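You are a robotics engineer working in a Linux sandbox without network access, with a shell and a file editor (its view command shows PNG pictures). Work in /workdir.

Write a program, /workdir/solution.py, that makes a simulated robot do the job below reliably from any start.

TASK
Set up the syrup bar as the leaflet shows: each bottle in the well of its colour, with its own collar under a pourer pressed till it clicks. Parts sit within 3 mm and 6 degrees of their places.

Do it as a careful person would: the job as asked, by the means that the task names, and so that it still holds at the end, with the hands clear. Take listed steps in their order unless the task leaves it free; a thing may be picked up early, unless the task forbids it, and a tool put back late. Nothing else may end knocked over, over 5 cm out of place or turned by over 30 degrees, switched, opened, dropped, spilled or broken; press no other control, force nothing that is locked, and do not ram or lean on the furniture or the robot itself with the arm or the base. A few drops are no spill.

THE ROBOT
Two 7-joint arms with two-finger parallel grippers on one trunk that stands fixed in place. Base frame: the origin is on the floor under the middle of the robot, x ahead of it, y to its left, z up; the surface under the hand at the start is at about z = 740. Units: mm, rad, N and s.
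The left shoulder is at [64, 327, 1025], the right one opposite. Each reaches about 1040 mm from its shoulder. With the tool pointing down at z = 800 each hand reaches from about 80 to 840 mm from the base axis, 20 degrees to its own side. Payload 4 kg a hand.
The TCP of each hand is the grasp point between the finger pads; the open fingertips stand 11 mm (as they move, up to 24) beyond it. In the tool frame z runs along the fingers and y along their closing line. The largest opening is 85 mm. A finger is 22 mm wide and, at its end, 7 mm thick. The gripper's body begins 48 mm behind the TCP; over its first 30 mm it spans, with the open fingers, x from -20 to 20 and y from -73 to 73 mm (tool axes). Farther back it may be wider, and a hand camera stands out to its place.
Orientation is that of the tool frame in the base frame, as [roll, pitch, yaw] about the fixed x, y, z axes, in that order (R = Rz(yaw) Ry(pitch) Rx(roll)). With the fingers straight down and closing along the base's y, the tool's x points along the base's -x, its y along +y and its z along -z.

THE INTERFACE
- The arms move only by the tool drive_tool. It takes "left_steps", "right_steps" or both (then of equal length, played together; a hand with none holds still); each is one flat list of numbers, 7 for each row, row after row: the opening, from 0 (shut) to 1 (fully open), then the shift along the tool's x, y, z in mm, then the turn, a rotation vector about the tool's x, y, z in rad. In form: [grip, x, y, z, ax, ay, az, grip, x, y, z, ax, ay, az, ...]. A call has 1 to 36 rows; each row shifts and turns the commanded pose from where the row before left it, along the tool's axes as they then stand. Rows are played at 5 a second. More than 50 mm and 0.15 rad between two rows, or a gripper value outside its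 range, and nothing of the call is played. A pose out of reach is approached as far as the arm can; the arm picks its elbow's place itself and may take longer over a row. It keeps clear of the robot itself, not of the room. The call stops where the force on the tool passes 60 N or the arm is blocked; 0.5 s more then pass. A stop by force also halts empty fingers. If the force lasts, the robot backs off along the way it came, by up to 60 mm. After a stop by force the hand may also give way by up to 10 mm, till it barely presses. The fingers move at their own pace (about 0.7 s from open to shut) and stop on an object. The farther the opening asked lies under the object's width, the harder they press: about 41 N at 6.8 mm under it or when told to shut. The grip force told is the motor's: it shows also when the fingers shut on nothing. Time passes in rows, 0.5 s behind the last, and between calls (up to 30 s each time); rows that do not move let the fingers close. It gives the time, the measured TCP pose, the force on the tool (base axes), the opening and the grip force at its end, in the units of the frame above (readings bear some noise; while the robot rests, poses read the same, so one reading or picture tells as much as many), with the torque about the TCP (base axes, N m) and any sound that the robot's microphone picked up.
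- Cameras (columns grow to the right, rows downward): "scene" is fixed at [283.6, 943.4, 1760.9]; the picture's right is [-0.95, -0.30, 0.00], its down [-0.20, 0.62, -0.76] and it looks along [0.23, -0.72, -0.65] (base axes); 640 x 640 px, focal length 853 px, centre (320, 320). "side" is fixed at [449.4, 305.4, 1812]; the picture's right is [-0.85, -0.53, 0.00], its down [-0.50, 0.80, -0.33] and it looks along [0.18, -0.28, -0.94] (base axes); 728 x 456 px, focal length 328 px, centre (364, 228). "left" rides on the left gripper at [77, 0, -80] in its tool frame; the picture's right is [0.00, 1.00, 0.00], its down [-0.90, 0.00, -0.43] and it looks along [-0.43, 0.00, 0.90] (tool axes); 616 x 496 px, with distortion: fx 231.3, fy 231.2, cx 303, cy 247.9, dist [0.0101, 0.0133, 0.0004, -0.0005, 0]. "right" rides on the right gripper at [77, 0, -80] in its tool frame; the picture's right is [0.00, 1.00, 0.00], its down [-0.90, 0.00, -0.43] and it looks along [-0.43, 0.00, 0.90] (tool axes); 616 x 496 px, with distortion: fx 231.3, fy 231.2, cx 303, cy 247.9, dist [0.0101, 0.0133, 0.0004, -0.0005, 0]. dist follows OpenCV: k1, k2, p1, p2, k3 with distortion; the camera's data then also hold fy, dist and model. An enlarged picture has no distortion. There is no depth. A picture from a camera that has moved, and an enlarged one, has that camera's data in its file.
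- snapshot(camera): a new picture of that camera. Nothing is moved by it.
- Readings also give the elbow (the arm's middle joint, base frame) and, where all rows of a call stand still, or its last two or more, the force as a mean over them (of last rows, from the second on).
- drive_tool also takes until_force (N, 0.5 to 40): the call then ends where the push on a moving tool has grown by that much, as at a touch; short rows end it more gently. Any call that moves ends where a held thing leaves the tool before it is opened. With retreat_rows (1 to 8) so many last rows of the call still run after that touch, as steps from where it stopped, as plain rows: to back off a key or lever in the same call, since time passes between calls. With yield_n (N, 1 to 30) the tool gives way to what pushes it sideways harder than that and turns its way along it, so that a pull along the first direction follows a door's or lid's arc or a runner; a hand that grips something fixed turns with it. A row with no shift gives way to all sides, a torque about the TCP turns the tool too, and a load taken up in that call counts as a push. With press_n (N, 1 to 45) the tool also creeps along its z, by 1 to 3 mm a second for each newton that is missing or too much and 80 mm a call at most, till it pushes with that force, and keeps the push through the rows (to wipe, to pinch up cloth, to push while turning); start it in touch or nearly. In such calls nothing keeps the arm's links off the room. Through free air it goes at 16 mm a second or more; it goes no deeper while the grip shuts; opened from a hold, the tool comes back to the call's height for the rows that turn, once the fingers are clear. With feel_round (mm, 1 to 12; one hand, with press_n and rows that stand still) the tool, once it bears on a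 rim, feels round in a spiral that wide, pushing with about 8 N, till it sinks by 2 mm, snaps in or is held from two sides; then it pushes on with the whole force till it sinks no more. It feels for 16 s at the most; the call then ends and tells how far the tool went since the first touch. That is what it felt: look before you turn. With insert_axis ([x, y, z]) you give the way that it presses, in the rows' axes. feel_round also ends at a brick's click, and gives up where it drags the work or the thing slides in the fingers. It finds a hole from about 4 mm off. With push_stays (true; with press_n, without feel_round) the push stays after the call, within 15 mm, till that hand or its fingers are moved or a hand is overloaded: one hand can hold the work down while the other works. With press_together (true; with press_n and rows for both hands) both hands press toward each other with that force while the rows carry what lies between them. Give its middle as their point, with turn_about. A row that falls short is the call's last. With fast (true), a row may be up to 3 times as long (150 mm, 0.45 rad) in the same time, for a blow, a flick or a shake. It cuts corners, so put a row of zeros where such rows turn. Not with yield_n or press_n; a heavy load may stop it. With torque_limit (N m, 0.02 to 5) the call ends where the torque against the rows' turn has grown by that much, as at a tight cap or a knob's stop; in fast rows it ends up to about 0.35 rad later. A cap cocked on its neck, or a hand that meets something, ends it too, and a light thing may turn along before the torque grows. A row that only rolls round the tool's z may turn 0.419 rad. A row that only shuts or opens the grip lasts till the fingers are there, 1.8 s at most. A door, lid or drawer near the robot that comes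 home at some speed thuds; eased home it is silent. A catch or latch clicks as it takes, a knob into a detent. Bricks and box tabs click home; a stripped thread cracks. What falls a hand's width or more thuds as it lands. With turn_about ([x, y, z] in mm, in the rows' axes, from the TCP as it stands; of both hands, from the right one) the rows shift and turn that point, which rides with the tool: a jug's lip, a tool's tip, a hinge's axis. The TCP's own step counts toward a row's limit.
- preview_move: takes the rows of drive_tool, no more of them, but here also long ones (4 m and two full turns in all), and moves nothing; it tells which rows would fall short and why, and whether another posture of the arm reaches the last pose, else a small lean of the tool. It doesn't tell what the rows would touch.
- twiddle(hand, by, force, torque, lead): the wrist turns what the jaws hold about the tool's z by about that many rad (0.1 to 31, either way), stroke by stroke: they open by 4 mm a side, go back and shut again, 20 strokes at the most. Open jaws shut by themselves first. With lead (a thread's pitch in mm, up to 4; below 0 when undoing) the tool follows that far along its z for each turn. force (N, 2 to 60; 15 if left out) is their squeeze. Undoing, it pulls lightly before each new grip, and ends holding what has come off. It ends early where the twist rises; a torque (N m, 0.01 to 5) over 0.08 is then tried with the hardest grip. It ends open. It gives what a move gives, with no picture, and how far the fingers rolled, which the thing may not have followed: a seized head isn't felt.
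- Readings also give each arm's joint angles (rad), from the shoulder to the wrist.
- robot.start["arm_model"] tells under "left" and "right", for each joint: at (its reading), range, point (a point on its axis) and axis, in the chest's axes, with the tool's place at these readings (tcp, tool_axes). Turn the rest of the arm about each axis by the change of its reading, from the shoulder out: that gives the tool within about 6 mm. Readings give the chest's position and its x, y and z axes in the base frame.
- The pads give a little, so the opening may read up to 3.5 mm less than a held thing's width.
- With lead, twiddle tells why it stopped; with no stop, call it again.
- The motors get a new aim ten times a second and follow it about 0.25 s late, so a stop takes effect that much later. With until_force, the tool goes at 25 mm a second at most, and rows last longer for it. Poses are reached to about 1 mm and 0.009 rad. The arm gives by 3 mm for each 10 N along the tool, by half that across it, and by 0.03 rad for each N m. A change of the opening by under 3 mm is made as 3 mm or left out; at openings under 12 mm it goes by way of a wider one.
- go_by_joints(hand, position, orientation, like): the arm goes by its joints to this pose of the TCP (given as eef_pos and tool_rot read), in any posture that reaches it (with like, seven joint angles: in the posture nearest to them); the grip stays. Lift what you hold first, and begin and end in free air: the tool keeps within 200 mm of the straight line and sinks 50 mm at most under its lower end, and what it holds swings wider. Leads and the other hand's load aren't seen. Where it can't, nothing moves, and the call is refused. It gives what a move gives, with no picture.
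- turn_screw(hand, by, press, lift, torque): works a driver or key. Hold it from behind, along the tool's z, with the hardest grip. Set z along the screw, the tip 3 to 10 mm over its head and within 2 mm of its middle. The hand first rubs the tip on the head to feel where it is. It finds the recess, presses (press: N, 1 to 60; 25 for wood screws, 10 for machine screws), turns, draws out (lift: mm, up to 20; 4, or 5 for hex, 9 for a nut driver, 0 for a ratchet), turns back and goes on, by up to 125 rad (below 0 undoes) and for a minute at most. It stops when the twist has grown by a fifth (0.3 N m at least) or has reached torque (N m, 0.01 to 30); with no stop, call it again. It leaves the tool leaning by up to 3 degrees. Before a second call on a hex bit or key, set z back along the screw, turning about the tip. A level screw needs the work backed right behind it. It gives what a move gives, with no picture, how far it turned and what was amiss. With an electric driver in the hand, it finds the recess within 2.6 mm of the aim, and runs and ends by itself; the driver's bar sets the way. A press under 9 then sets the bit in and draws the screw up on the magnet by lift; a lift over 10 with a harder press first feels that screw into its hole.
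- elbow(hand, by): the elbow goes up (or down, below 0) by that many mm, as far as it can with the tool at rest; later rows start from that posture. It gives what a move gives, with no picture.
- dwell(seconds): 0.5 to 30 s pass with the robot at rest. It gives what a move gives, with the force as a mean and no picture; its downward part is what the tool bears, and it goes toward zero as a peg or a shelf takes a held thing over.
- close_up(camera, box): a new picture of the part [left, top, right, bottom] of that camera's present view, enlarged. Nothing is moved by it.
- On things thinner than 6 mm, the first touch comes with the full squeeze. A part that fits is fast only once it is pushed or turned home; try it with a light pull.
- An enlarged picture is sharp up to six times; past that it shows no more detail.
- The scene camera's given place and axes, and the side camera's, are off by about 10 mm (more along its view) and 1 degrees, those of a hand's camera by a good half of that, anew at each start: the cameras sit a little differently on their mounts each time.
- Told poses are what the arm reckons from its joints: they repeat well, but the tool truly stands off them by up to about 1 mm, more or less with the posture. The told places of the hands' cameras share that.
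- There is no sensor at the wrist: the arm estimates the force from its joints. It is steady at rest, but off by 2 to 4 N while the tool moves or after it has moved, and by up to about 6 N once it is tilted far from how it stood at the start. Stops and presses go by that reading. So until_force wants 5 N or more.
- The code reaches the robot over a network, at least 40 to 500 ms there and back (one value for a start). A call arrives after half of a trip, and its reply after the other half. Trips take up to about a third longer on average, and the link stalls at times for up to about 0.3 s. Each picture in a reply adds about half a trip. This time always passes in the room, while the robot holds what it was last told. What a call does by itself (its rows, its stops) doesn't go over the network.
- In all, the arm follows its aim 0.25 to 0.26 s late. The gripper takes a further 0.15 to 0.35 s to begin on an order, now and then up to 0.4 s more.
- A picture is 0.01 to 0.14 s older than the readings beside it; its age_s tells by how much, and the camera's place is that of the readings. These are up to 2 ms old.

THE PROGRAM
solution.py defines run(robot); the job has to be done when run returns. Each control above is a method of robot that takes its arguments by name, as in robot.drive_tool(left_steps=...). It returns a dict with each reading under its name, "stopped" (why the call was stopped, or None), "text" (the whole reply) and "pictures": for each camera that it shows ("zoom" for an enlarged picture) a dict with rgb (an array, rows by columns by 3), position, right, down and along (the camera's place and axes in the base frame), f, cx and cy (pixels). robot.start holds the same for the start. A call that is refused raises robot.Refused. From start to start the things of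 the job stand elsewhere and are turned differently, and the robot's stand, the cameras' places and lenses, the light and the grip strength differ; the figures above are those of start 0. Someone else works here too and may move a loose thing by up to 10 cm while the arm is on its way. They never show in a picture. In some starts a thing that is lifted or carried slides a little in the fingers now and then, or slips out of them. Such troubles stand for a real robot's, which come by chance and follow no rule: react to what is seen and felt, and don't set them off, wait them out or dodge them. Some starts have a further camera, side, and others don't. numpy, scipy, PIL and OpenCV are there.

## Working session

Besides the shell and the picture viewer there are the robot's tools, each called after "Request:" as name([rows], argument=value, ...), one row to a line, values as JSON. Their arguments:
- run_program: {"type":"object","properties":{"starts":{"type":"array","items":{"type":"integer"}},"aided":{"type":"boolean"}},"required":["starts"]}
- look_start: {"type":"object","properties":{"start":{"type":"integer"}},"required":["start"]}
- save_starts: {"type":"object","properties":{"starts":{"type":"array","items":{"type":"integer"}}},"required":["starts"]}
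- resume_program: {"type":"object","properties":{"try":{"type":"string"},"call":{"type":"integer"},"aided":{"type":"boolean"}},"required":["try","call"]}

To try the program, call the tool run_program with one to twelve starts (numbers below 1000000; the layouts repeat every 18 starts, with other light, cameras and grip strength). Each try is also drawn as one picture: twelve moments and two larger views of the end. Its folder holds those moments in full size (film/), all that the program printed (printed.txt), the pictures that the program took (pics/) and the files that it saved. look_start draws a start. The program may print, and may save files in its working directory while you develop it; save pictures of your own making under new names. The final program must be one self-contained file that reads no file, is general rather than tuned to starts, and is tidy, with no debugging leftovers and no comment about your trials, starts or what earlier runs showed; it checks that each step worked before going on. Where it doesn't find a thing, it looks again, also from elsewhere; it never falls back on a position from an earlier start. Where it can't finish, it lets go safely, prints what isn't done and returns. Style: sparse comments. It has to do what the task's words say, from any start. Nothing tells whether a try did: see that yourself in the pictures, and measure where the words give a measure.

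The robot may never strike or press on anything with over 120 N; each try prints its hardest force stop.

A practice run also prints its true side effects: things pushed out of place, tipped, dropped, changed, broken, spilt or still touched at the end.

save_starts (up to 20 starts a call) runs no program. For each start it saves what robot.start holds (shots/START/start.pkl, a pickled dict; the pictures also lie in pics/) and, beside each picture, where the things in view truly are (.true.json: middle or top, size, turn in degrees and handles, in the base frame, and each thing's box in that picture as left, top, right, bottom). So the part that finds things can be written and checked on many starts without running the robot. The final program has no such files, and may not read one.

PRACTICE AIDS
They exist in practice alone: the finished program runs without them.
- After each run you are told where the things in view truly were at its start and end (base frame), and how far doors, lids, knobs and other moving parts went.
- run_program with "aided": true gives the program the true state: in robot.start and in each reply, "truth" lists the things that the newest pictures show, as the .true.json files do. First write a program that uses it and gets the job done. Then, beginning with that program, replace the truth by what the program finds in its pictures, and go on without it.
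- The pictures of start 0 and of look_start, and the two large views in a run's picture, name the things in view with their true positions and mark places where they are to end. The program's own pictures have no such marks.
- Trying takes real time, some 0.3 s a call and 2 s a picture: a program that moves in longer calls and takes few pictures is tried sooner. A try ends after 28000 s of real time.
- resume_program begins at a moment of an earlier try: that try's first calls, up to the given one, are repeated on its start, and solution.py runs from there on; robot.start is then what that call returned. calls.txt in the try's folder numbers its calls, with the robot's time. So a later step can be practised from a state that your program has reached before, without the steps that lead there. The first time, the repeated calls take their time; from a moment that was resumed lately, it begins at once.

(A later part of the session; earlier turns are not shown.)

```bash
cd /workdir; sed -n 1,260p src/f_run.py
```

```text
# Where the left hand looks from: x, y, z, azimuth and tilt. The right hand's places are their mirror images.
TABLE_STATIONS = ((400, 420, 1120, 0, 15), (620, 470, 1130, 0, 20), (400, 90, 1120, 0, 15), (720, 150, 1070, -15, 30))
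RACK_STATIONS = ((-40, 110, 1000, -100, 20), (-60, 60, 1000, 70, 8))
SLIDES = np.eye(6)[:2]
MOST_MISSES = 6


def stations(arm, places, offset):
    return [pose(attitude(azimuth * arm.side, tilt), np.add((x, y * arm.side, z), offset))
            for x, y, z, azimuth, tilt in places]


class Job(Bench):
    def __init__(self, robot):
        self.link = Link(robot)
        super().__init__([Arm(self.link, "left"), Arm(self.link, "right")])
        self.wells, self.surveys = {}, 0

    def kind(self, kind, placed=None):
        return [part for part in self.parts if part.kind == kind and placed in (None, part.placed)]

    def go(self, arm, tool):
        """Takes the empty hand to the pose, after the other one has gone to rest."""
        if self.active not in (None, arm):
            self.go(self.active, self.active.rest)
        self.active = arm
        for _ in range(2):
            way = route(arm.shoulder, arm.aim, tool, arm.gap, self.solids(arm), self.table)
            if way is not None and arm.reaches(way):
                if arm.drive([*way, way[-1]]):
                    raise Failure("the arm was stopped on its way")
                return
            log("  no way", way is None)  #dev
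            arm.unwind()
        if tool is not arm.rest:
            raise NoWay("the arm has no way there")

    def visit(self, arm, tools):
        """Takes the hand in turn to those of the poses that are free and in reach."""
        for tool in tools:
            room = clearance(*arm_spheres(arm.shoulder, tool[None], WIDE), self.solids(arm))[0]
            if room > 20 and np.isfinite(strain(arm.shoulder, tool)):
                try:
                    self.go(arm, tool)
                except NoWay:
                    continue
                yield tool

    def lookouts(self, arm, point, distance=300.0):
        """Two poses from which this hand's camera sees the point from different sides."""
        rots = np.array([attitude(azimuth, tilt) for azimuth in range(0, 360, 20) for tilt in (0, 15, 30, 45, 60)])
        along = rots @ CAMERA_AXES[2]
        tools = pose(rots, point - distance * along - rots @ CAMERA_AT)
        room = clearance(*arm_spheres(arm.shoulder, tools, WIDE), self.solids(arm))
        cost = np.where(room > 25, strain(arm.shoulder, tools), np.inf) + 4 * ramp(along[:, 2], -0.95, -0.5)
        for _ in range(2):
            best = cost.argmin()
            yield tools[best]
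            cost = cost + 3 * ramp(along @ along[best], 0.8, 1)

    def survey(self, focus=None):
        """Looks over the table, each time from somewhat different places and closely at the focus."""
        first = not self.wells
        offset = np.array([(0, 0, 0), (-50, 40, 0), (-20, -60, -15), (-70, -20, 10)][self.surveys % 4])
        self.surveys += 1
        views, close = [], []
        for arm in sorted(self.arms, key=lambda arm: arm is not self.active):
            own = [arm.look() for _ in self.visit(arm, stations(arm, TABLE_STATIONS, offset))]
            if first and own:
                balance(own)
                if self.rack is None:
                    frame, score = search(own, RACK_REST, (450, 900, -400, 400), 4, TABLE)[0]
                    log("rack", frame[:3, 3], score)  #dev
                    self.rack = frame if score > 0.6 else None
            views += own
            if self.rack is not None:
                for _ in self.visit(arm, stations(arm, RACK_STATIONS, offset * (0.5, 1, 0) + (*self.rack[:2, 3], 0))):
                    views.append(arm.look())
                    if first:
                        close += [views[-1], arm.look(apply(self.rack, flat((-50, 60), (-80, 80), RACK_TOP)))]
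            if focus is not None and (focus[1] > 0) == (arm.side > 0):
                for _ in self.visit(arm, self.lookouts(arm, focus)):
                    views += [arm.look(), arm.look(focus + ring(110, 0, 8))]
        if first:
            self.measure_rack(close)
        self.find_parts(views)

    def measure_rack(self, views):
        if len({id(view.eye) for view in views}) == 2:
            yaw = np.degrees(np.arctan2(self.rack[1, 0], self.rack[0, 0]))
            self.rack, share = calibrate(views, np.r_[self.rack[:3, 3], yaw])
            labels = np.array([apply(self.rack, grid(np.arange(-55, -40, 2), y + np.arange(-27, 28, 2), RACK_TOP))
                               for _, y in WELLS]).reshape(6, -1, 3)
            seen = np.array([[view.sample(np.where(view.map("hand"), np.float32("nan"), view.map(colour)), labels)
                              for view in views] for colour in FLAVOURS])
            shown = np.nanmean(seen, (1, 3))
            wells = linear_sum_assignment(-np.nan_to_num(shown))[1]
            log("calibrated", self.rack[:3, 3], np.degrees(self.rack[1, 0]), share, [a.eye.mount * [1, 1, 1, 1e3, 1e3, 1e3] for a in self.arms], wells, shown[range(5), wells])  #dev
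            if share > 0.8 and shown[range(5), wells].min() > 0.2:
                self.wells = dict(zip(FLAVOURS + (None,), WELLS[[*wells, *np.setdiff1d(range(6), wells)]]))
                return
        self.rack = None
        for arm in self.arms:
            arm.eye.mount = np.zeros(6)
        raise Failure("the rack and its labels were not made out")

    def find_parts(self, views):
        rack = [solid.corners for solid in self.fixtures()[:2]]
        frame, score = search(views, LEAFLET_REST, (700, 1050, -450, 450), 4, self.table, rack)[0]
        self.leaflet = frame if score > 0.8 or self.leaflet is None else self.leaflet
        log("leaflet", frame[:3, 3], score)  #dev
        block = Part("block")
        for quality, frame in sightings(views, block, block.rest, BENCH, self.table, rack, 3)[:1]:
            self.block = frame if quality > 0.45 else self.block
            log("block", frame[:3, 3], quality)  #dev
        groups = {}
        for part in self.parts:
            if not part.settled:
                groups.setdefault(part.name, []).append(part)
        for group in sorted(groups.values(), key=lambda group: group[0].small):
            before = [part.frame for part in group if part.frame is not None]
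            found = self.sight(views, group, False)
            if len(found) < len(group):
                found += self.sight(views, group, True)
            for part, frame in zip(group, found + [None] * len(group)):
                part.frame = frame
                part.sure = frame is not None and any(np.linalg.norm((frame - old)[:3, 3]) < 4 for old in before)

    def sight(self, views, group, on_rack):
        """Frames at which parts of this sort show on the table or on the rack's top, the likeliest first."""
        part, (x, y), found = group[0], self.rack[:2, 3], []
        region = (x + RACK_FRONT, x + RACK_BACK, y - RACK_END, y + RACK_END) if on_rack else BENCH
        for k, rest in enumerate(part.rests):
            if rest.marks:
                seen = sightings(views, part, rest, region, self.table + on_rack * RACK_TOP,
                                 self.screens(part, on_rack), len(group) + 4)
            else:
                seen = [] if on_rack else self.posts_in_block(views, part)
            doubt = (0.8 if k and part.kind != "pourer" else 1) * (0.7 if on_rack else 1)
            found += [(quality * doubt, frame) for quality, frame in seen]
        found.sort(key=lambda sighting: -sighting[0])
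        log("seen", part.name, on_rack * "on rack", [(round(q, 2), *f[:2, 3].round(1).tolist(), round(f[2, 2])) for q, f in found[:len(group) + 2]])  #dev
        frames = []
        for quality, frame in found:
            if quality > 0.33 and all(np.linalg.norm(part.middle(frame) - part.middle(other)) > 27 for other in frames):
                frames.append(frame)
        return frames[:len(group)]

    def posts_in_block(self, views, post):
        for hole in apply(self.block, [(33, 0, 0), (-33, 0, 0)]) if self.block is not None else ():
            frame, share = fit(views, post, pose(pos=hole), 1.5 * SLIDES, (2.5, 1.5, 1), floor=hole[2] + BLOCK_TOP + 8)
            yield 1.5 * np.nan_to_num(share), frame

    def screens(self, part, on_rack=False):
        """Bodies that may hide this loose part or be mistaken for it."""
        hulls = [hull for other in self.parts if other.frame is not None and other is not part
                 and (other.settled or part.small and not other.small) for hull in other.hulls()]
        if part.small and not on_rack:
            hulls += [solid.corners for solid in self.fixtures()[:3]]
        if self.block is not None and (part.small or part.kind == "post"):
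            hulls.append(apply(self.block, box((-66, 66), (-31, 31), (0, BLOCK_TOP))))
        return hulls

    def before(self, view, part, frame=None):
        """The other parts' bodies that are nearer to the camera than this one."""
        far = np.linalg.norm(part.middle(frame) - view.place)
        return [hull for other in self.parts if other is not part and other.frame is not None
                for hull in other.hulls() if np.linalg.norm(hull.mean(0) - view.place) < far]

    def check_around(self, arm, target):
        """Makes sure that the loose parts near the target still lie where they were seen."""
        view = arm.look()
        for part in self.parts:
            if part.settled or part.frame is None or np.linalg.norm(part.middle() - target.middle()) > 220:
                continue
            hidden = self.before(view, part) + self.screens(part, part.frame[2, 3] > self.table + 30)
            share = fit([view], part, part.frame, 2 * SLIDES, (2.5, 1.5, 1), hidden)[1]
            log("   around", part.name, round(share, 2), part.sure)  #dev
            if share < 0.2 and not part.sure:
                raise Failure(f"the {part.name} is not where it was")

    def inspect(self, arm, part):
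        """Takes the part's pose from a close look. Returns how it differs from what was known."""
        guesses = [part.frame]
        if part.kind == "pourer" and part.rest is part.rests[0]:
            guesses.append(part.frame @ pose(turn("x", 180), (0, 0, 18)))
        view = arm.look(np.vstack([hull for guess in guesses for hull in part.hulls(guess)]))
        floor = self.table + BLOCK_TOP + 8 if part.kind == "post" and part.rest is part.rests[0] else 0.0
        frame, share = max((match(view, part, guess, table_twists(part.rest, 2.5), self.before(view, part), floor)
                            for guess in guesses), key=lambda result: np.nan_to_num(result[1]))
        change = frame @ np.linalg.inv(part.frame)
        log("inspect", part.name, (frame - part.frame)[:3, 3], angle_between(frame, part.frame).round(1), round(share, 2), "colour 1 at", frame[:3, 3])  #dev
        note_fit("inspect", part, frame, part.frame, share)  #dev
        if share > 0.68:
            part.frame = frame
            return change
        if not part.sure:
            part.perched = False
            raise Failure(f"the {part.name} is not where it was")
        part.sure = False
        return np.eye(4)

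    def goals(self, part):
        """The free places that this part may have in the finished bar."""
        height = self.table + SEATS[part.kind][0]
        if part.kind in ("bottle", "cup"):
            spots = apply(self.rack, [(*self.wells[part.colour], 0)])
        elif part.kind == "post":
            spots = apply(self.rack, np.c_[HOLES, [0, 0]])
        elif part.kind == "sign":
            a, b = (apply(post.frame, (0, 0, 200)) for post in self.kind("post"))
            return [pose(turn("z", np.degrees(np.arctan2(*(a - b)[1::-1]))), (*(a + b)[:2] / 2, height))]
        else:
            spots = [bottle.frame[:3, 3] for bottle in self.kind("bottle") if part.colour in (None, bottle.colour)]
        taken = [other.frame[:2, 3] for other in self.kind(part.kind) if other.settled and other is not part]
        return [pose(pos=(*spot[:2], height)) for spot in spots
                if all(np.linalg.norm(spot[:2] - other) > 20 for other in taken)]

    def choose(self, parts):
        """The part that is easiest to place now, with its goal."""
        rated = []
        for part in parts:
            picks = self.picks(part, part.frame)
            for goal in self.goals(part):
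                cost = min([plan.cost for plan in self.plans(part, picks, goal)[:1]] + [9])
                rated.append((cost + 2 * part.misses, part, goal))
        return min(rated, key=lambda entry: entry[0])[1:]

    def approach(self, part, goal):
        """Brings a hand over the part and looks at it. Returns the plan."""
        refusals = 0
        for plan in self.options(part, goal):
            arm, lifted = plan.arm, shifted(plan.pick, UP * LIFT)
            way = self.carry_way(plan, lifted, plan.over_target())
            if way is None:
                continue
            log("plan", part.name, arm.name, round(plan.cost, 2), "direct" if plan.final else "relay", "pick", plan.pick[:3, 3], attitude_angles(plan.pick).round(), plan.pick_gap, "place", plan.place[:3, 3], attitude_angles(plan.place).round(), plan.place_gap)  #dev
            try:
                self.go(arm, self.hover(arm, plan.pick, max(HOVER, self.table + 180 - plan.pick[2, 3])))
                if arm.reaches(np.array([plan.pick, lifted, *way[::2], way[-1], plan.place])):
                    break
                if not refusals:
                    arm.unwind()
            except NoWay:
                pass
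            refusals += 1
            if refusals == 6:
                raise Failure(f"the {part.name} is out of reach")
        else:
            raise Failure(f"there is no way to place the {part.name}")
        self.check_around(arm, part)
        if arm.move(self.hover(arm, plan.pick)):
            raise Failure("the arm was stopped on its way")
        known = part.frame
        plan.pick = self.inspect(arm, part) @ plan.pick
        if np.linalg.norm((part.frame - known)[:3, 3]) > 5 or angle_between(part.frame, known) > 8:
            return self.approach(part, goal)
        return plan

    def take(self, plan):
```

```bash
cd /workdir; sed -n 260,501p src/f_run.py; cat dev/wrap.py dev/build.py dev/lg.py dev/st.py
```

```text
    def take(self, plan):
        arm, part, width = plan.arm, plan.part, plan.grasp.width
        arm.open_to(plan.pick_gap)
        if (arm.move(shifted(plan.pick, UP * min(LIFT, 26 + plan.pick_gap / 6)))
                or arm.creep(plan.pick, 8) and arm.tool[2, 3] > plan.pick[2, 3] + 2):
            raise Failure(f"the fingers met something over the {part.name}")
        arm.open_to(width - 4 if part.kind == "cup" else 0)
        if not arm.holds(width):
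            arm.open_to(plan.pick_gap)
            raise Failure(f"the fingers missed the {part.name}")
        plan.held = shifted(plan.held, apply(np.linalg.inv(arm.tool), plan.pick[:3, 3]) * (1, 0, 1))
        self.in_hand(plan, False)  #dev

    def carry(self, plan, end):
        way = self.carry_way(plan, plan.arm.aim, end)
        if way is None or plan.arm.drive([*way, way[-1]]):
            raise Failure(f"the {plan.part.name} was not carried to its place")

    def in_hand(self, plan, act=True):
        """Looks whether the held part has slid, and if so takes its new pose in the hand. Returns the picture."""
        arm, part = plan.arm, plan.part
        if not arm.holds(plan.grasp.width):
            raise Failure(f"the {part.name} slipped out")
        frame = arm.tool @ plan.held
        view = arm.look(np.vstack(part.hulls(frame)))
        x, y, z = arm.tool[:3, :3].T
        pivot, none = apply(frame, plan.grasp.point), np.zeros(3)
        twists = np.block([[x, none], [z, none], [none, y], [y, none], [none, x], [none, z]])
        still, share = match(view, part, frame, twists * np.c_[[0.4, 0.4, 0.003, 0.3, 0.003, 0.003]], pivot=pivot)
        slid, better = match(view, part, still, twists[:3] * np.c_[[3, 3, 0.06]], pivot=pivot)
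        log("  in hand", arm.tool[:3, :3].T @ (still - frame)[:3, 3], angle_between(still, frame).round(1), round(share, 2), "loose", arm.tool[:3, :3].T @ (slid - frame)[:3, 3], angle_between(slid, frame).round(1), round(better, 2), "SLID" if better > share + 0.1 else "")  #dev
        note_fit("hand", part, slid if better > share + 0.1 else still, frame, share, pivot)  #dev
        if not act: return  #dev
        plan.held = np.linalg.inv(arm.tool) @ (slid if better > share + 0.1 and part.kind != "sign" else still)
        return view

    def rack_offset(self, view, part, frame):
        """How far the rack shows from its known place in this picture: the arm's own error in this posture."""
        hidden = [hull for other in self.parts if other.frame is not None
                  for hull in other.hulls(frame if other is part else None)]
        seen, share = fit([view], Rack, self.rack, 0.8 * SLIDES, (2, 1.2, 1), hidden)
        log("  rack offset", (seen - self.rack)[:2, 3], round(share, 2))  #dev
        return (seen - self.rack)[:3, 3] if share > 0.6 else np.zeros(3)

    def line_up(self, plan):
        """Brings the held part over its target, however it sits in the hand. Returns the last picture."""
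        for _ in range(3):
            before = plan.held
            view = self.in_hand(plan)
            if np.linalg.norm((plan.held - before)[:3, 3]) < 2 and angle_between(plan.held, before) < 2:
                break
            self.carry(plan, plan.over_target())
        return view

    def insert(self, plan):
        """Lowers the held part into or onto its seat, feeling for it where it catches."""
        arm, part, depth = plan.arm, plan.part, SEATS[plan.part.kind][1]
        pecks = np.vstack([(0, 0, 0), ring(1, 0, 6)[[0, 3, 1, 4, 2, 5]], ring(2, 0, 8)[[0, 4, 2, 6, 1, 5, 3, 7]]])
        for peck in pecks @ turn("z", attitude_angles(plan.place)[0]).T * (1.4 if part.kind == "post" else 2.4):
            offset = self.rack_offset(self.line_up(plan), part, arm.tool @ plan.held)
            place = shifted(plan.target, offset + peck) @ np.linalg.inv(plan.held)
            arm.move(shifted(place, UP * (plan.rise - 4)))
            arm.creep(shifted(place, UP * -5), 6)
            touched = left = arm.tool[2, 3] - place[2, 3]
            if left > 2.5 and arm.holds(plan.grasp.width):
                if part.kind in ("collar", "pourer", "sign"):
                    arm.press(9, 3, feel_round=3.5)
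                else:
                    arm.press(10, 4)
                if 2.5 < arm.tool[2, 3] - place[2, 3] < touched - 3:
                    arm.creep(pose(place[:3, :3], (*arm.aim[:2, 3], place[2, 3] - 3)), 10)
                left = arm.tool[2, 3] - place[2, 3]
            log("  remaining", round(touched, 1), round(left, 1))  #dev
            if left < (10 if depth > 20 else 5) or touched - left > 0.7 * depth:
                return
            arm.rise(shifted(place, UP * plan.rise))
        raise Failure(f"the {part.name} does not go in")

    def set_down(self, plan):
        """Lowers the held part onto the table."""
        self.line_up(plan)
        plan.arm.creep(shifted(plan.over_target(), UP * -(plan.rise + 4)), 6)

    def let_go(self, plan):
        arm = plan.arm
        arm.open_to(plan.place_gap)
        arm.rise(shifted(arm.tool, UP * LIFT))
        arm.move(self.hover(arm, plan.place))
        arm.open_to(WIDE)

    def put_back(self, plan):
        """Returns the held part to where it was taken from, or sets it down where the hand is."""
        arm = plan.arm
        back = plan.part.frame @ pose(plan.part.frame[:3, :3].T @ (plan.pick @ np.linalg.inv(plan.grasp.frame))[:3, :3])
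        plan.target, plan.rise, plan.place, plan.place_gap = back, LIFT, plan.pick, plan.pick_gap
        arm.rise(shifted(arm.tool, UP * ABOVE))
        try:
            self.carry(plan, plan.over_target())
            self.set_down(plan)
        except Failure:
            plan.place = pose(arm.aim[:3, :3], (*arm.aim[:2, 3], self.table + 20))
            if arm.holds(plan.grasp.width):
                arm.creep(plan.place, 6)
            plan.place = arm.tool
        self.let_go(plan)

    def seated(self, arm, part):
        """Looks whether the part sits at its goal, from other sides too if there is doubt."""
        goal, floor = part.frame, self.table + RACK_TOP + 15
        twists = np.diag([0.8] * 3 + [0.01 if part.kind == "post" else 0.002] * 3)
        others = self.visit(arm, self.lookouts(arm, part.middle(), 280.0 if part.kind == "sign" else 230.0))
        best = (goal, 0.0)
        for _ in chain([] if part.kind == "sign" else [arm.aim], others):
            view = arm.look(np.vstack(part.hulls(goal)))
            hidden = self.before(view, part)
            frame, share = match(view, part, goal, twists, hidden, floor)
            log("confirm", part.name, (frame - goal)[:3, 3], angle_between(frame, goal).round(1), round(share, 2))  #dev
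            note_fit("confirm", part, frame, goal, share)  #dev
            if share > 0.6:
                if part.kind == "post":
                    part.frame = shifted(frame, -self.rack_offset(view, part, frame))
                return True
            raised = match(view, part, shifted(goal, UP * SEATS[part.kind][1] / 2), np.diag([2, 2, 6, 0.04, 0.04, 0.01]),
                           hidden, floor)
            best = max(best, raised, key=lambda result: result[1])
        part.frame, part.perched = best[0], best[1] > 0.6
        return False

    def click(self, part):
        """Presses the pourer home with the fingertips, on both sides of its spout. Returns whether it clicked."""
        heard, top = self.link.clicks, apply(part.frame, (0, 0, 18.5))
        tools = np.array([pose(attitude(azimuth, tilt), top) @ pose(pos=(10, 0, -tip_reach(15)))
                          for tilt in (6, 12, 20, 28) for azimuth in range(0, 360, 15)])
        options = []
        for arm in self.arms:
            costs = rate(arm.shoulder, tools, (15,), self.solids(arm, part), self.table, 45)[0]
            options += [(cost + attitude_angles(tool)[1] / 15 + (arm is not self.active), arm, tool)
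                        for cost, tool in zip(costs, tools) if np.isfinite(cost)]
        for _, arm, tool in sorted(options, key=lambda option: option[0])[:2]:
            self.go(arm, shifted(tool, UP * 45))
            arm.open_to(15)
            arm.move(shifted(tool, UP * 16))
            if arm.creep(shifted(tool, UP * -5), 6):
                for force in (22, 32, 40, 45):
                    if self.link.clicks == heard:
                        arm.press(force, 7)
                if self.link.clicks == heard:
                    arm.creep(shifted(arm.aim, UP * -6), 10, 1.0)
            arm.rise(shifted(tool, UP * 50))
            arm.open_to(WIDE)
            if self.link.clicks > heard:
                return True
        return False

    def place(self, part, goal):
        """One go at a part: to its goal, or to a stopover from which the goal is easier."""
        plan = self.approach(part, goal)
        arm, heard = plan.arm, self.link.clicks
        self.take(plan)
        part.perched = False
        try:
            if arm.move(shifted(plan.pick, UP * LIFT), 20):
                raise Failure(f"the {part.name} was not lifted")
            self.carry(plan, plan.over_target())
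            if plan.final:
                self.insert(plan)
            else:
                self.set_down(plan)
        except Failure:
            if arm.holds(plan.grasp.width):
                self.put_back(plan)
                raise
            part.frame = pose(part.frame[:3, :3], (*(arm.tool @ plan.held)[:2, 3], part.frame[2, 3]))
            raise Failure(f"the {part.name} slipped out") from None
        part.frame, part.sure = goal if plan.final else plan.target, False
        self.let_go(plan)
        if plan.final:
            if not self.seated(arm, part):
                raise Failure(f"the {part.name} is not in its place")
            part.perched = True
            if part.kind == "pourer" and self.link.clicks == heard and not self.click(part):
                raise Failure("a pourer did not click")
            part.placed, part.perched = True, False

    def withdraw(self):
        if self.active is not None:
            self.active.rise(shifted(self.active.tool, UP * np.clip(self.table + 200 - self.active.tool[2, 3], LIFT, 80)))
            self.active.open_to(WIDE)

    def step(self, kind):
        """Places all parts of a kind. After a mishap it looks over the table anew."""
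        while self.kind(kind, False):
            checkpoint(self)  #dev
            left = self.kind(kind, False)
            part = left[0]
            try:
                if all(other.frame is None for other in left):
                    raise Failure(f"the {part.name} is not in sight")
                part, goal = self.choose([other for other in left if other.frame is not None])
                self.place(part, goal)
                part.misses += 0.5 * (not part.placed)
                if part.misses > MOST_MISSES:
                    raise Failure(f"the {part.name} cannot be brought to its place")
            except Failure as failure:
                log("FAILURE", failure)  #dev
                print("note:", failure)  #dev
                part.misses += 1
                if part.misses > MOST_MISSES:
                    raise
                self.withdraw()
                self.survey(None if part.frame is None else part.middle())

    def find_rack(self):
        if self.wells: return  #dev
        for arm in self.arms:
            arm.unwind()
        for attempts_left in (2, 1, 0):
            try:
                return self.survey()
            except Failure:
                if not attempts_left:
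                    raise

    def work(self):
        try:
            self.find_rack()
            for kind in SEATS:
                self.step(kind)
        except Failure as failure:
            print(f"Stopped: {failure}.")
        try:
            self.withdraw()
            if self.active is not None:
                self.go(self.active, self.active.rest)
        except Failure as failure:
            print(f"The hand did not get back to rest: {failure}.")
        left = [part.name for part in self.parts if not part.placed]
        print(f"Not done: {', '.join(left)}." if left else "The syrup bar is set up.")


def run(robot):
    Job(robot).work()
import pickle, glob, traceback, time, os
np.set_printoptions(suppress=True, linewidth=250, precision=1, legacy="1.25")
STATE = {"calls": 0, "views": [], "points": {}, "job": None, "fits": [], "truth": {}}
LOG = open("log.txt", "w")


def log(*a):
    print(STATE["calls"], *a, file=LOG, flush=True)


def count_call(reply):
    STATE["calls"] += 1
    if reply.get("truth") and "zoom" in reply.get("pictures", {}):
        STATE["truth"][STATE["calls"]] = reply["truth"]


def note_fit(what, part, frame, start, share, pivot=None):
    STATE["fits"].append((STATE["calls"], part.kind, part.colour, frame, what, start, share, pivot))


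def notes(r):
    return [l[:150] for l in r["text"].split("\n") if not l.startswith(("clock", "left_", "right_", "chest", "left joints", "right joints"))]


def keep(v):
    STATE["views"].append(dict(call=STATE["calls"], tool=v.tool, gap=v.gap, f=v.f, centre=v.centre,
                               arm=[a.name for a in STATE["job"].arms if a.eye is v.eye][0]))


def snapshot_of(job):
    return dict(clock=job.link.reading["clock"], clicks=job.link.clicks,
                job={k: v for k, v in vars(job).items() if k not in ("link", "arms", "parts", "active")},
                active=job.active and job.active.name,
                arms=[dict(mount=a.eye.mount, gain=a.eye.gain, opening=a.opening, aim=a.aim) for a in job.arms],
                parts=[{k: v for k, v in vars(p).items() if k not in ("pieces", "circles", "solids", "rests")} for p in job.parts])


def checkpoint(job):
    STATE["points"][STATE["calls"]] = pickle.loads(pickle.dumps(snapshot_of(job)))
    log("== checkpoint", job.link.reading["clock"])


_run, _init = run, Job.__init__


def _remember(self, robot):
    _init(self, robot)
    STATE["job"] = self


Job.__init__ = _remember


def run(robot):
    t0 = time.time()
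    try:
        if robot.start["clock"] > 0:
            tr, call = open("/workdir/dev/resume.txt").read().split()
            s = pickle.load(open(glob.glob(f"/workdir/runs/{tr}*/state.pkl")[0], "rb"))["points"][int(call)]
            job = Job(robot)
            STATE["calls"] = int(call)
            vars(job).update(s["job"])
            job.link.clicks = s["clicks"]
            for a, d in zip(job.arms, s["arms"]):
                a.eye.mount, a.eye.gain, a.opening, a.aim = d["mount"], d["gain"], d["opening"], d["aim"]
                if a.name == s["active"]:
                    job.active = a
            for p, d in zip(job.parts, s["parts"]):
                vars(p).update(d)
            job.work()
        else:
            _run(robot)
    except BaseException:
        log(traceback.format_exc())
        print(traceback.format_exc()[-300:])
    finally:
        job = STATE.pop("job")
        STATE["end"] = snapshot_of(job)
        pickle.dump(STATE, open("state.pkl", "wb"))
        print("calls", STATE["calls"], "clock", job.link.reading["clock"], "real", round(time.time() - t0), "surveys", job.surveys)
import glob,sys
def build(dev=True,out='/workdir/solution.py'):
    s='\n\n'.join(open(f).read() for f in sorted(glob.glob('/workdir/src/*.py')))
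    if dev: s+='\n\n'+open('/workdir/dev/wrap.py').read()
    else: s=''.join(l for l in s.splitlines(True) if not l.rstrip().endswith('#dev'))
    compile(s,out,'exec'); open(out,'w').write(s)
if __name__=='__main__': build(dev='final' not in sys.argv)
import sys,glob,re
f=glob.glob(f'/workdir/runs/{sys.argv[1]}/log.txt')[0]; L=open(f).read().splitlines()
def short(l):
    l=re.sub(r' q \[.*?\]','',l); l=re.sub(r'\s+',' ',l).replace('[ ','[').replace(' ]',']').replace("{'until_force': ","{uf").replace(' {}','').replace(' []','')
    l=re.sub(r"'insert_axis': \[.*?\]",'',l); l=l.replace('the force on the tool changed by as much as was asked','TOUCH'); l=re.sub(r'; the commanded pose.*?["\']','',l)
    return l[:260]
if len(sys.argv)>3:
    a,b=int(sys.argv[2]),int(sys.argv[3])
    for l in L:
        m=re.match(r'\d+',l)
        if m and a<=int(m[0])<=b and 'around' not in l and ('seen' not in l or len(sys.argv)>4 and sys.argv[4] in l): print(short(l))
else:
    for l in L:
        if re.search(sys.argv[2] if len(sys.argv)>2 else 'FAILURE|SLID|no way|Traceback|preview',l): print(short(l))
import sys,glob,re,collections
D=collections.defaultdict(lambda:collections.defaultdict(list))
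for f in sorted(sum([glob.glob(f'/workdir/runs/{a}*/log.txt') for a in sys.argv[1:]],[])):
    kind=None
    for l in open(f):
        if m:=re.match(r'\d+ plan (?:\w+ )??(bottle|collar|pourer|cup|post|sign) ',l): kind=m[1]
        elif m:=re.search(r'remaining (\S+) (\S+)',l): D[kind]['rem'].append(f'{float(m[1]):.0f}'+(f'>{float(m[2]):.0f}' if m[1]!=m[2] else ''))
        elif m:=re.match(r'\d+ confirm.* (\S+)$',l): D[kind]['conf'].append(m[1][1:] if m[1][0]=='0' else m[1])
        elif m:=re.match(r'\d+ inspect.* (\S+) colour (\S+)',l): D[kind]['insp'].append((m[1][1:] if m[1][0]=='0' else m[1])+(f'/{m[2]}' if not float(m[2])>.6 else ''))
        elif m:=re.search(r"'press_n': (\d+).*heard: snap",l): D[kind]['snap'].append(m[1])
for k,d in D.items():
    for w,v in d.items(): print(k,w,' '.join(sorted(v)[:14] if w in('conf','insp') else v).replace('-0','0'),f'(n={len(v)})')
```

```bash
cd /workdir/dev; python3 st.py 016; for s in 1 6 7 8 9 11 14; do echo == $s; python3 lg.py 016_start$s; done
```

```text
bottle insp .81 .83 .84 .84 .85 .85 .86 .86 .86 .86 .87 .87 .87 .87 (n=36)
bottle rem 0 0 2 0 0 0 -1 0 0 0 -1 0 0 0 0 0 0 0 0 0 0 0 0 0 0 0 0 0 0 0 0 0 0 0 0 (n=35)
bottle conf .85 .85 .86 .87 .87 .88 .88 .88 .88 .88 .88 .88 .89 .89 (n=35)
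collar insp .88 .89 .89 .89 .89 .9 .9 .9 .9 .9 .9 .9 .9 .9 (n=35)
collar rem 0 0 24>0 -1 0 0 0 -1 -1 -1 -1 -1 0 -1 0 -1 0 -1 0 -1 0 0 -1 0 0 0 0 0 -1 0 0 0 -1 0 0 (n=35)
collar conf .89 .9 .9 .92 .92 .93 .94 .94 .94 .94 .94 .94 .94 .94 (n=35)
pourer insp .02 .66 .66 .7 .71 .72 .73 .74 .74 .74 .75 .75 .77 .77 (n=46)
pourer rem -1 10>0 0 9>0 11>11 11>11 11 11>11 11>0 9>-1 9>0 -1 11>0 10>0 9>-1 11>0 0 11>11 0 -1 0 8>-1 0 10>0 0 0 1 -1 0 10>0 0 0 0 9>-1 -1 0 0 10>0 -1 0 10>0 -1 (n=42)
pourer conf .77 .8 .81 .81 .81 .81 .83 .84 .85 .85 .87 .87 .88 .9 (n=37)
pourer snap 22 40 22 40 22 22 22 22 22 32 32 40 22 32 32 32 22 22 32 32 32 22 40 22 40 40 22 22 22 32 32 40 32 32 32 (n=35)
cup insp .88 .9 .9 .91 .91 .92 .94 (n=7)
cup rem 0 0 0 0 0 0 0 (n=7)
cup conf .93 .93 .95 .96 .97 .97 .97 (n=7)
post insp .84 .88 .89 .89 .89 .92 .92 .92 .92 .94 .94 .94 .95 .95 (n=14)
post rem 0 0 0 0 -1 -1 0 27>0 0 0 0 0 0 0 (n=14)
post conf .89 .89 .9 .9 .92 .93 .94 .95 .96 .96 .97 .98 .98 .99 (n=14)
sign insp .83 .84 .86 .86 .86 .86 .86 .87 .87 .88 .89 (n=11)
sign rem 0 0 0 6>6 6>6 5>5 5 5>5 0 3>3 0 (n=11)
sign conf .83 .84 .86 .86 .86 .87 .87 (n=7)
== 1
104 in hand [1. -0.1 0.6] 0.2 0.57 loose [-1.8 -0.1 9.7] 0.5 0.94 SLID
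== 6
283 FAILURE the pourer slipped out
470 FAILURE the pourer is not where it was
528 in hand [0.4 -0.1 0.2] 0.0 0.72 loose [-0.2 -0.1 -0.9] 6.4 0.9 SLID
531 in hand [0.3 -0.1 0.2] 0.0 0.74 loose [-0.2 -0.1 -0.9] 6.2 0.89 SLID
628 FAILURE the fingers missed the sign
690 in hand [-0.2 -0.2 0.1] 0.1 0.45 loose [-3.5 -0.2 -1.] 3.7 0.84 SLID
696 in hand [-0.2 0.1 0.] 0.2 0.58 loose [-2.5 0.1 0.3] 1.3 0.81 SLID
702 in hand [-0.4 -0. 0.1] 0.1 0.62 loose [-2.3 -0. -0.4] 1.2 0.81 SLID
708 in hand [-0.4 -0.3 -0.1] 0.1 0.59 loose [-2.6 -0.3 -0.4] 1.3 0.8 SLID
714 in hand [-0.4 0. -0.] 0.2 0.66 loose [-1.5 0. -0.6] 1.2 0.82 SLID
== 7
382 FAILURE the pourer is not where it was
524 FAILURE a pourer did not click
567 preview: left hand would fall short: row 13, 14 (row 13: joint 1 at its end (1 is at the shoulder); short by 8.0 mm and 0.087 rad; another posture of the arm reaches the last pose)
567 no way False
653 preview: right hand would fall short: row 12, 13, 14, 15, 16, 17, 18, 19, 20 (row 12: joint 1 at its end (1 is at the shoulder); short by 51.0 mm and 0.0 rad; another posture of the arm reaches the last pose)
== 8
120 FAILURE the green bottle slipped out
== 9
== 11
368 FAILURE the pourer is not where it was
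572 preview: left hand would fall short: row 7 (row 7: the arm would meet the other arm; short by 38.0 mm and 0.0 rad; another posture of the arm reaches the last pose)
== 14
409 FAILURE a pourer did not click
553 in hand [-0.5 -0.4 -0.1] 0.2 0.72 loose [-7.1 -0.4 -2.5] 2.3 0.86 SLID
```

```bash
cd /workdir/dev; python3 lg.py 016_start7 470 524 | cut -c1-230
```

```text
470 left 5 at [803.5 156.3 829.8] [-47.3 15.1 11.8] err [0.2 0.1 0.2] F [-0.1, -0.8, 0.3] gap 85.2
471 inspect pourer [0. 0.6 0.] 0.4 0.7 colour 1 at [784.4 181.8 755.9]
472 left 2 at [803.9 156.7 830.7] [-47.4 15.1 11.8] err [0.6 0.5 1.] F [-0.3, -0.7, 0.3] gap 25.2
473 left 3 at [803.6 156.6 799.9] [-47.3 15. 12.3] err [0.1 -0.3 0.] F [-0.3, 0.3, -1.5] gap 25.2
474 left 7 {uf8} at [804.2 156.8 769.8] [-47.4 15. 12.2] err [0.7 -0.1 0.2] F [0.3, -1.5, -0.4] gap 25.2
475 left 2 at [804.2 156.8 769.7] [-47.4 15. 12.2] err [0.5 -0.1 0.] F [0.3, -1.5, -0.4] gap 9.6
476 in hand [-0.2 -0.4 0.1] 0.1 0.88 loose [-0.5 -0.4 0.9] 0.7 0.89 
477 left 4 at [804.1 157.3 811.8] [-47. 15.1 12.] err [0.6 0.4 0.2] F [-0.5, -1.0, -2.2] gap 9.6
478 left 26 at [472.2 -64.2 784.1] [0.1 15.1 11.9] err [0.4 -1.3 -0.5] F [-0.7, -0.6, -1.1] gap 9.6
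479 in hand [-0.4 -0.3 0.1] 0.0 0.77 loose [-0.9 -0.3 0.5] 0.9 0.8 
480 left 4 {uf6} at [473. -64.2 769.3] [0.1 14.9 11.8] err [0.9 -0.9 3.6] F [-0.5, 0.3, 4.3] gap 9.6
481 left 2 at [473. -64.3 769.3] [0.2 15.1 11.9] err [0. -0.1 0.] F [0.7, -1.0, -1.3] gap 20.0
482 left 4 at [472.8 -64. 808.4] [0.1 15. 11.8] err [-0.2 0.3 -2.9] F [-0.8, -0.6, -2.5] gap 20.0
483 left 2 at [473.3 -65.1 810.7] [0.2 15. 11.9] err [0.3 -0.8 -0.6] F [-0.9, -0.6, -2.6] gap 20.0
484 left 3 at [470.9 -63.2 829.5] [0.1 15.3 12.4] err [-0.3 -0.3 -0.1] F [0.0, 0.4, -3.8] gap 20.0
485 left 2 at [470.9 -63.2 829.6] [0.1 15.3 12.4] err [-0.3 -0.2 0.] F [0.1, 0.3, -3.8] gap 85.2
485 == checkpoint 709.5
485 plan pourer right 1.57 direct pick [462.7 -60. 767.1] [-0. -35. -0.] 49.5 place [669.3 -11.8 905.6] [-12. 55. -0.] 43.5
487 left 22 at [400.6 489.7 1130.5] [15.1 12.2 0.1] err [0.6 -0.3 0.5] F [-0.3, -2.2, -2.2] gap 85.2
489 right 15 at [462.6 -59.9 918.9] [0.1 -35. -0.2] err [-0.1 0.1 -1.] F [-1.3, 1.8, 0.3] gap 84.8
492 right 5 at [462.6 -59.8 826.5] [0.1 -35. -0.2] err [-0.1 0.2 -0.6] F [0.9, 1.6, -0.7] gap 84.8
493 inspect pourer [0.4 0.3 0.] 1.5 0.86 colour 1 at [440.4 -59.7 755.9]
494 right 2 at [462.6 -59.7 826.8] [0.1 -35. -0.1] err [-0.1 0.2 -0.1] F [1.1, 1.7, -0.8] gap 50.0
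495 right 3 at [462.4 -59.7 800.8] [1.4 -35.1 -0.2] err [-0.7 -0.6 -0.5] F [-0.1, 0.2, -0.6] gap 50.0
496 right 7 {uf8} at [462.8 -58.8 766.7] [1.4 -35. -0.2] err [-0.3 0.3 -0.4] F [-0.4, 1.1, -1.2] gap 50.0
497 right 2 at [462.9 -58.8 767.1] [1.4 -35. -0.2] err [-0.1 0.2 0.1] F [-0.4, 1.3, -0.8] gap 31.2
498 in hand [0.3 0. 0.1] 0.1 0.9 loose [0.3 0. 0.] 0.2 0.9 
499 right 4 at [462.7 -59.6 809.] [1.4 -35. -0.2] err [-0.4 -0.5 -0.1] F [-0.6, 1.8, -1.0] gap 31.2
500 right 27 at [669.3 -13.1 931.3] [-11.9 55.2 0.3] err [0.1 -1.3 -0.1] F [0.7, -1.3, -2.4] gap 31.2
501 in hand [0.2 0. 0.1] 0.1 0.89 loose [0.4 0. -0.2] 0.2 0.89 
501 rack offset [0. 0.] nan
502 right 2 at [669.1 -12.5 926.6] [-11.9 55.2 0.3] err [0.1 -0.8 -0.7] F [1.3, -1.9, -2.7] gap 31.2
503 right 6 {uf6} at [668.8 -11.6 904.8] [-11.9 55. -0.2] err [-0.2 0.1 4.5] F [1.6, -1.1, -1.0] gap 31.2 ["stopped in row 6 (right hand): TOUCHs line, as far along as t"]
503 remaining -0.5 -0.5
504 right 2 at [668.8 -11.7 904.8] [-11.9 55. -0.2] err [0. -0.1 0.] F [2.1, -1.4, -1.6] gap 44.0
505 right 4 at [668.9 -12.8 946.5] [-12. 55. -0.2] err [0.1 -1.1 -0.3] F [0.4, -1.5, -2.2] gap 44.0
506 right 3 at [669.5 -12. 965.7] [-12.3 55.1 -0.1] err [0.2 -0.2 0.1] F [1.2, -3.0, -2.1] gap 44.0
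507 right 2 at [669.4 -12. 965.4] [-12.4 55.1 -0.1] err [0.1 -0.2 -0.2] F [1.3, -2.8, -2.1] gap 85.2
508 confirm pourer [-0.3 0.1 -0.] 0.0 0.94
510 right 12 at [683.8 -11.6 971.] [29.9 12. 0.1] err [-0.5 0.1 -0.9] F [1.4, -0.4, 0.0] gap 85.2
511 right 2 at [683.8 -11.8 971.2] [29.9 12. 0.1] err [-0.4 -0.1 -0.5] F [1.3, -0.2, -0.3] gap 15.2
512 right 3 at [684.2 -12.2 942.8] [29.9 12. 0.1] err [-0.1 -0.5 -0.1] F [1.1, -0.9, 0.6] gap 15.2
513 right 5 {uf6} at [684.5 -12. 927.6] [29.9 12.4 -0.] err [0.2 -0.3 5.7] F [1.2, -0.1, 6.5] gap 15.2
514 right 4 at [683.8 -12. 971.2] [29.9 11.8 0.1] err [-0.5 -0.3 -5.7] F [0.2, 0.3, 0.4] gap 15.2
515 right 2 at [685.1 -11. 976.9] [29.9 11.8 0.1] err [0.8 0.7 0.] F [0.6, -0.6, 0.0] gap 15.2
516 right 2 at [685.1 -11. 976.7] [30.3 11.8 0.1] err [0.6 0.5 -0.2] F [0.1, -0.8, -0.3] gap 85.2
518 right 5 at [685.1 -12.8 971.4] [15.2 11.9 0.] err [0.3 0.1 -0.5] F [-0.3, -0.5, -0.6] gap 85.2
519 right 2 at [685.1 -12.9 971.5] [15.2 11.9 0.] err [0.2 -0.1 -0.3] F [0.0, -0.6, -0.4] gap 14.8
520 right 3 at [685.2 -13. 943.3] [15.2 11.9 0.] err [0.4 -0.1 0.4] F [2.7, -1.0, 0.9] gap 14.8
521 right 5 {uf6} at [685.4 -12.7 927.8] [15.2 12.1 -0.] err [0.6 0.2 5.9] F [0.5, -0.5, 5.2] gap 14.8
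522 right 4 at [683.7 -12.9 970.9] [14.7 12. -0.] err [-1.1 -0. -6.] F [-0.4, 0.0, -1.0] gap 14.8
523 right 2 at [685.2 -12.7 977.3] [14.7 12. -0.] err [0.4 0.2 0.4] F [0.2, -1.2, -0.8] gap 14.8
524 right 2 at [685.3 -12.7 977.6] [15.2 12. 0.] err [0.4 0.1 0.6] F [0.4, -1.1, -1.1] gap 85.2
524 FAILURE a pourer did not click
```

```bash
cd /workdir/dev; python3 lg.py 016_start14 355 409 | cut -c1-230
```

```text
355 confirm pourer [-0. -1.6 0.1] 0.0 0.95
357 left 14 at [684. -15.5 971.7] [-30.2 12. 0.1] err [0. 0.2 -0.1] F [-0.3, 0.5, -0.6] gap 85.2
358 left 2 at [683.9 -15.4 971.8] [-30.2 12. 0.1] err [-0.1 0.3 0.] F [-0.5, 0.4, -0.9] gap 15.6
359 left 3 at [683.7 -15.5 942.8] [-30.2 12. 0.1] err [-0.3 0.2 -0.] F [0.1, 1.7, 0.5] gap 15.6
360 left 5 {uf6} at [684.3 -16.1 927.2] [-30.2 12. -0.] err [0.3 -0.4 5.4] F [-1.5, 0.6, 1.9] gap 15.6 ["stopped in row 5 (left hand): TOUCHs line, as far along as th"]
361 left 7 {'press_n': 22, } at [685.2 -16.9 926.1] [-30.2 12.9 0.] err [0.9 -0.8 -1.1] F [-4.5, 1.9, 20.6] gap 15.6 ['heard: snap']
362 left 4 at [683.1 -15. 956.7] [-29.8 11.2 -0.2] err [-0.9 0.7 -20.1] F [-0.7, 1.1, -0.6] gap 15.6
363 left 3 at [683.8 -15.1 977.5] [-30.2 12. -0.] err [-0.2 0.6 0.7] F [-0.5, -0.5, -1.9] gap 15.6
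364 left 2 at [683.8 -15.1 977.3] [-30.2 12. -0.] err [-0.1 0.5 0.3] F [-0.5, -0.5, -1.9] gap 84.8
364 == checkpoint 576.0
364 plan pourer left 1.46 direct pick [527.6 -220.4 767.3] [-24. 25. 0.] 49.5 place [668.8 -87.7 903.] [-168. -65. -0.] 43.5
366 left 10 at [527.9 -220.2 918.9] [-24.1 25. 0.2] err [0.3 0.2 -0.9] F [1.7, 0.3, 2.6] gap 84.8
369 left 5 at [528.1 -220.3 827.3] [-24.1 24.9 0.2] err [0.5 0.1 -0.] F [1.1, 0.4, 1.4] gap 84.8
370 inspect pourer [-1.4 -0.8 0.] 0.8 0.75 colour 1 at [544.7 -229.4 755.8]
371 left 2 at [528.1 -220.2 827.1] [-24.1 24.9 0.2] err [0.4 0.2 -0.2] F [1.1, 0.5, 1.4] gap 49.9
372 left 3 at [526.6 -220.7 801.5] [-24.6 24.8 0.2] err [0.2 0.2 -0.1] F [-0.4, 1.4, 1.4] gap 49.9
373 left 7 {uf8} at [526.6 -220.6 767.2] [-24.6 24.8 0.2] err [0.2 0.3 -0.1] F [0.1, 0.9, 1.0] gap 49.9
374 left 2 at [526.6 -220.6 767.1] [-24.6 24.8 0.2] err [0.2 0.2 -0.2] F [0.1, 1.0, 1.0] gap 31.6
375 in hand [-0.1 -0. 0.1] 0.1 0.86 loose [-0.7 -0. 1.] 0.3 0.87 
376 left 4 at [526.4 -220.8 809.6] [-24.7 24.9 0.1] err [0. 0.1 0.3] F [0.3, 1.5, 2.6] gap 31.6
378 left 39 at [668.8 -88. 928.4] [-168.1 -64.9 0.] err [-0.2 -0.3 -0.5] F [-0.1, 0.9, 3.4] gap 31.6
379 in hand [-0.2 -0.1 0.1] 0.0 0.91 loose [-0.8 -0.1 1.1] 0.3 0.94 
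379 rack offset [0. 0.] nan
380 left 2 at [668.9 -87.3 925.] [-168.1 -64.9 0.1] err [0.1 0.3 0.2] F [0.4, 1.1, 3.7] gap 31.6
381 left 6 {uf6} at [668.9 -87.2 913.4] [-167.9 -65.1 0.3] err [0.1 0.4 15.6] F [1.4, 1.6, 4.1] gap 31.6 ["stopped in row 5 (left hand): TOUCHs line, as far along as th"]
382 left 3 {'press_n': 9, , 'feel_round': 3.5} at [670.6 -88.4 913.6] [-168.7 -65.5 0.3] err [1.7 -1.2 0.2] F [-1.1, 2.2, 9.5] gap 31.6 ['the left tool went since the first touch: [1.4, -1.0, 0.2]']
382 remaining 10.6 10.8
383 left 3 at [668.1 -88.3 921.5] [-167.4 -64.7 -0.1] err [-0.7 -0.7 -7.3] F [-0.3, 1.0, 1.7] gap 31.6
384 left 2 at [669. -87.2 928.6] [-167.9 -64.7 -0.2] err [0.2 0.4 -0.2] F [-0.3, 0.6, 3.2] gap 31.6
385 in hand [-0.1 -0. 0.1] 0.1 0.93 loose [-0.7 -0. 1.] 0.1 0.94 
385 rack offset [0. 0.] nan
386 left 2 at [666.5 -87.7 925.1] [-167.9 -65.1 -0.] err [0.2 0.4 0.3] F [-0.5, 0.0, 3.0] gap 31.6
387 left 6 {uf6} at [667.1 -88.3 902.4] [-167.9 -65.5 0.1] err [0.8 -0.2 4.6] F [-0.1, 1.0, 6.7] gap 31.6
387 remaining -0.4 -0.4
388 left 2 at [667. -88.3 902.3] [-167.9 -65.6 0.1] err [-0.1 0. -0.1] F [-0.7, 1.1, 1.9] gap 43.2
389 left 4 at [666.5 -88.1 940.1] [-167.8 -65.1 -0.1] err [-0.5 0.2 -4.2] F [0.1, 0.5, 1.9] gap 43.2
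390 left 2 at [667.5 -88.3 943.9] [-167.8 -65.6 0.1] err [0.5 0. -0.4] F [0.5, 0.5, 2.2] gap 43.2
391 left 3 at [668.5 -87.9 963.5] [-167.9 -65.2 -0.1] err [-0.3 -0.2 0.5] F [0.1, 0.5, 1.7] gap 43.2
392 left 2 at [668.7 -87.5 962.8] [-168.5 -65.2 -0.2] err [0. 0.2 -0.3] F [-0.1, 0.0, 0.3] gap 85.2
393 confirm pourer [0.1 -0.3 -0.5] 0.0 0.81
395 left 27 at [680.7 -86.3 972.2] [-30. 19.8 0.1] err [-0.3 -0.4 -0.] F [-0.5, 2.7, 1.2] gap 85.2
396 left 2 at [680.8 -85.7 972.3] [-30. 19.8 0.1] err [-0.2 0.3 0.1] F [-0.4, 2.6, 1.1] gap 14.4
397 left 3 at [681.2 -86.2 943.] [-30. 19.8 0.1] err [0.2 -0.3 -0.2] F [0.7, 1.0, 3.3] gap 14.4
398 left 5 {uf6} at [681.4 -86.9 927.2] [-30. 20.2 0.1] err [0.4 -1. 5.] F [1.5, 0.6, 6.9] gap 14.8
399 left 4 at [680.9 -84.6 972.9] [-30. 20. -0.4] err [-0.1 1.3 -4.3] F [0.4, 1.9, 1.6] gap 14.4
400 left 2 at [681.3 -86.2 976.4] [-30. 19.8 0.1] err [0.3 -0.3 -0.8] F [0.6, 1.4, 0.1] gap 14.4
401 left 2 at [681.2 -86.3 976.4] [-30. 19.9 0.1] err [0.1 -0.3 -0.6] F [0.6, 1.5, 0.7] gap 85.2
403 left 5 at [680.8 -86.1 972.3] [-45.1 20.1 0.] err [-0. 0.1 0.1] F [-1.2, 1.5, 0.6] gap 85.2
404 left 2 at [680.7 -86.3 972.7] [-45.1 20.2 0.] err [-0.1 -0.2 0.4] F [-1.2, 1.5, 0.5] gap 14.8
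405 left 3 at [680.9 -86.5 942.7] [-45.2 20. -0.] err [0.1 -0.3 -0.5] F [0.5, -0.1, 0.2] gap 14.4
406 left 5 {uf6} at [681.3 -87. 927.5] [-45.2 20.3 0.1] err [0.5 -0.8 5.3] F [-0.8, 1.3, 5.1] gap 14.8
407 left 4 at [680.1 -85.7 971.7] [-44.6 19.8 0.] err [-0.7 0.5 -5.5] F [0.1, 1.8, 0.6] gap 14.4
408 left 2 at [681.5 -86.9 977.4] [-45.1 19.8 0.] err [0.7 -0.7 0.2] F [-0.1, 1.4, 0.1] gap 14.4
409 left 2 at [681.5 -86.8 977.4] [-45.1 19.8 0.] err [0.5 -0.5 0.1] F [-0.1, 1.5, 0.1] gap 85.2
409 FAILURE a pourer did not click
```

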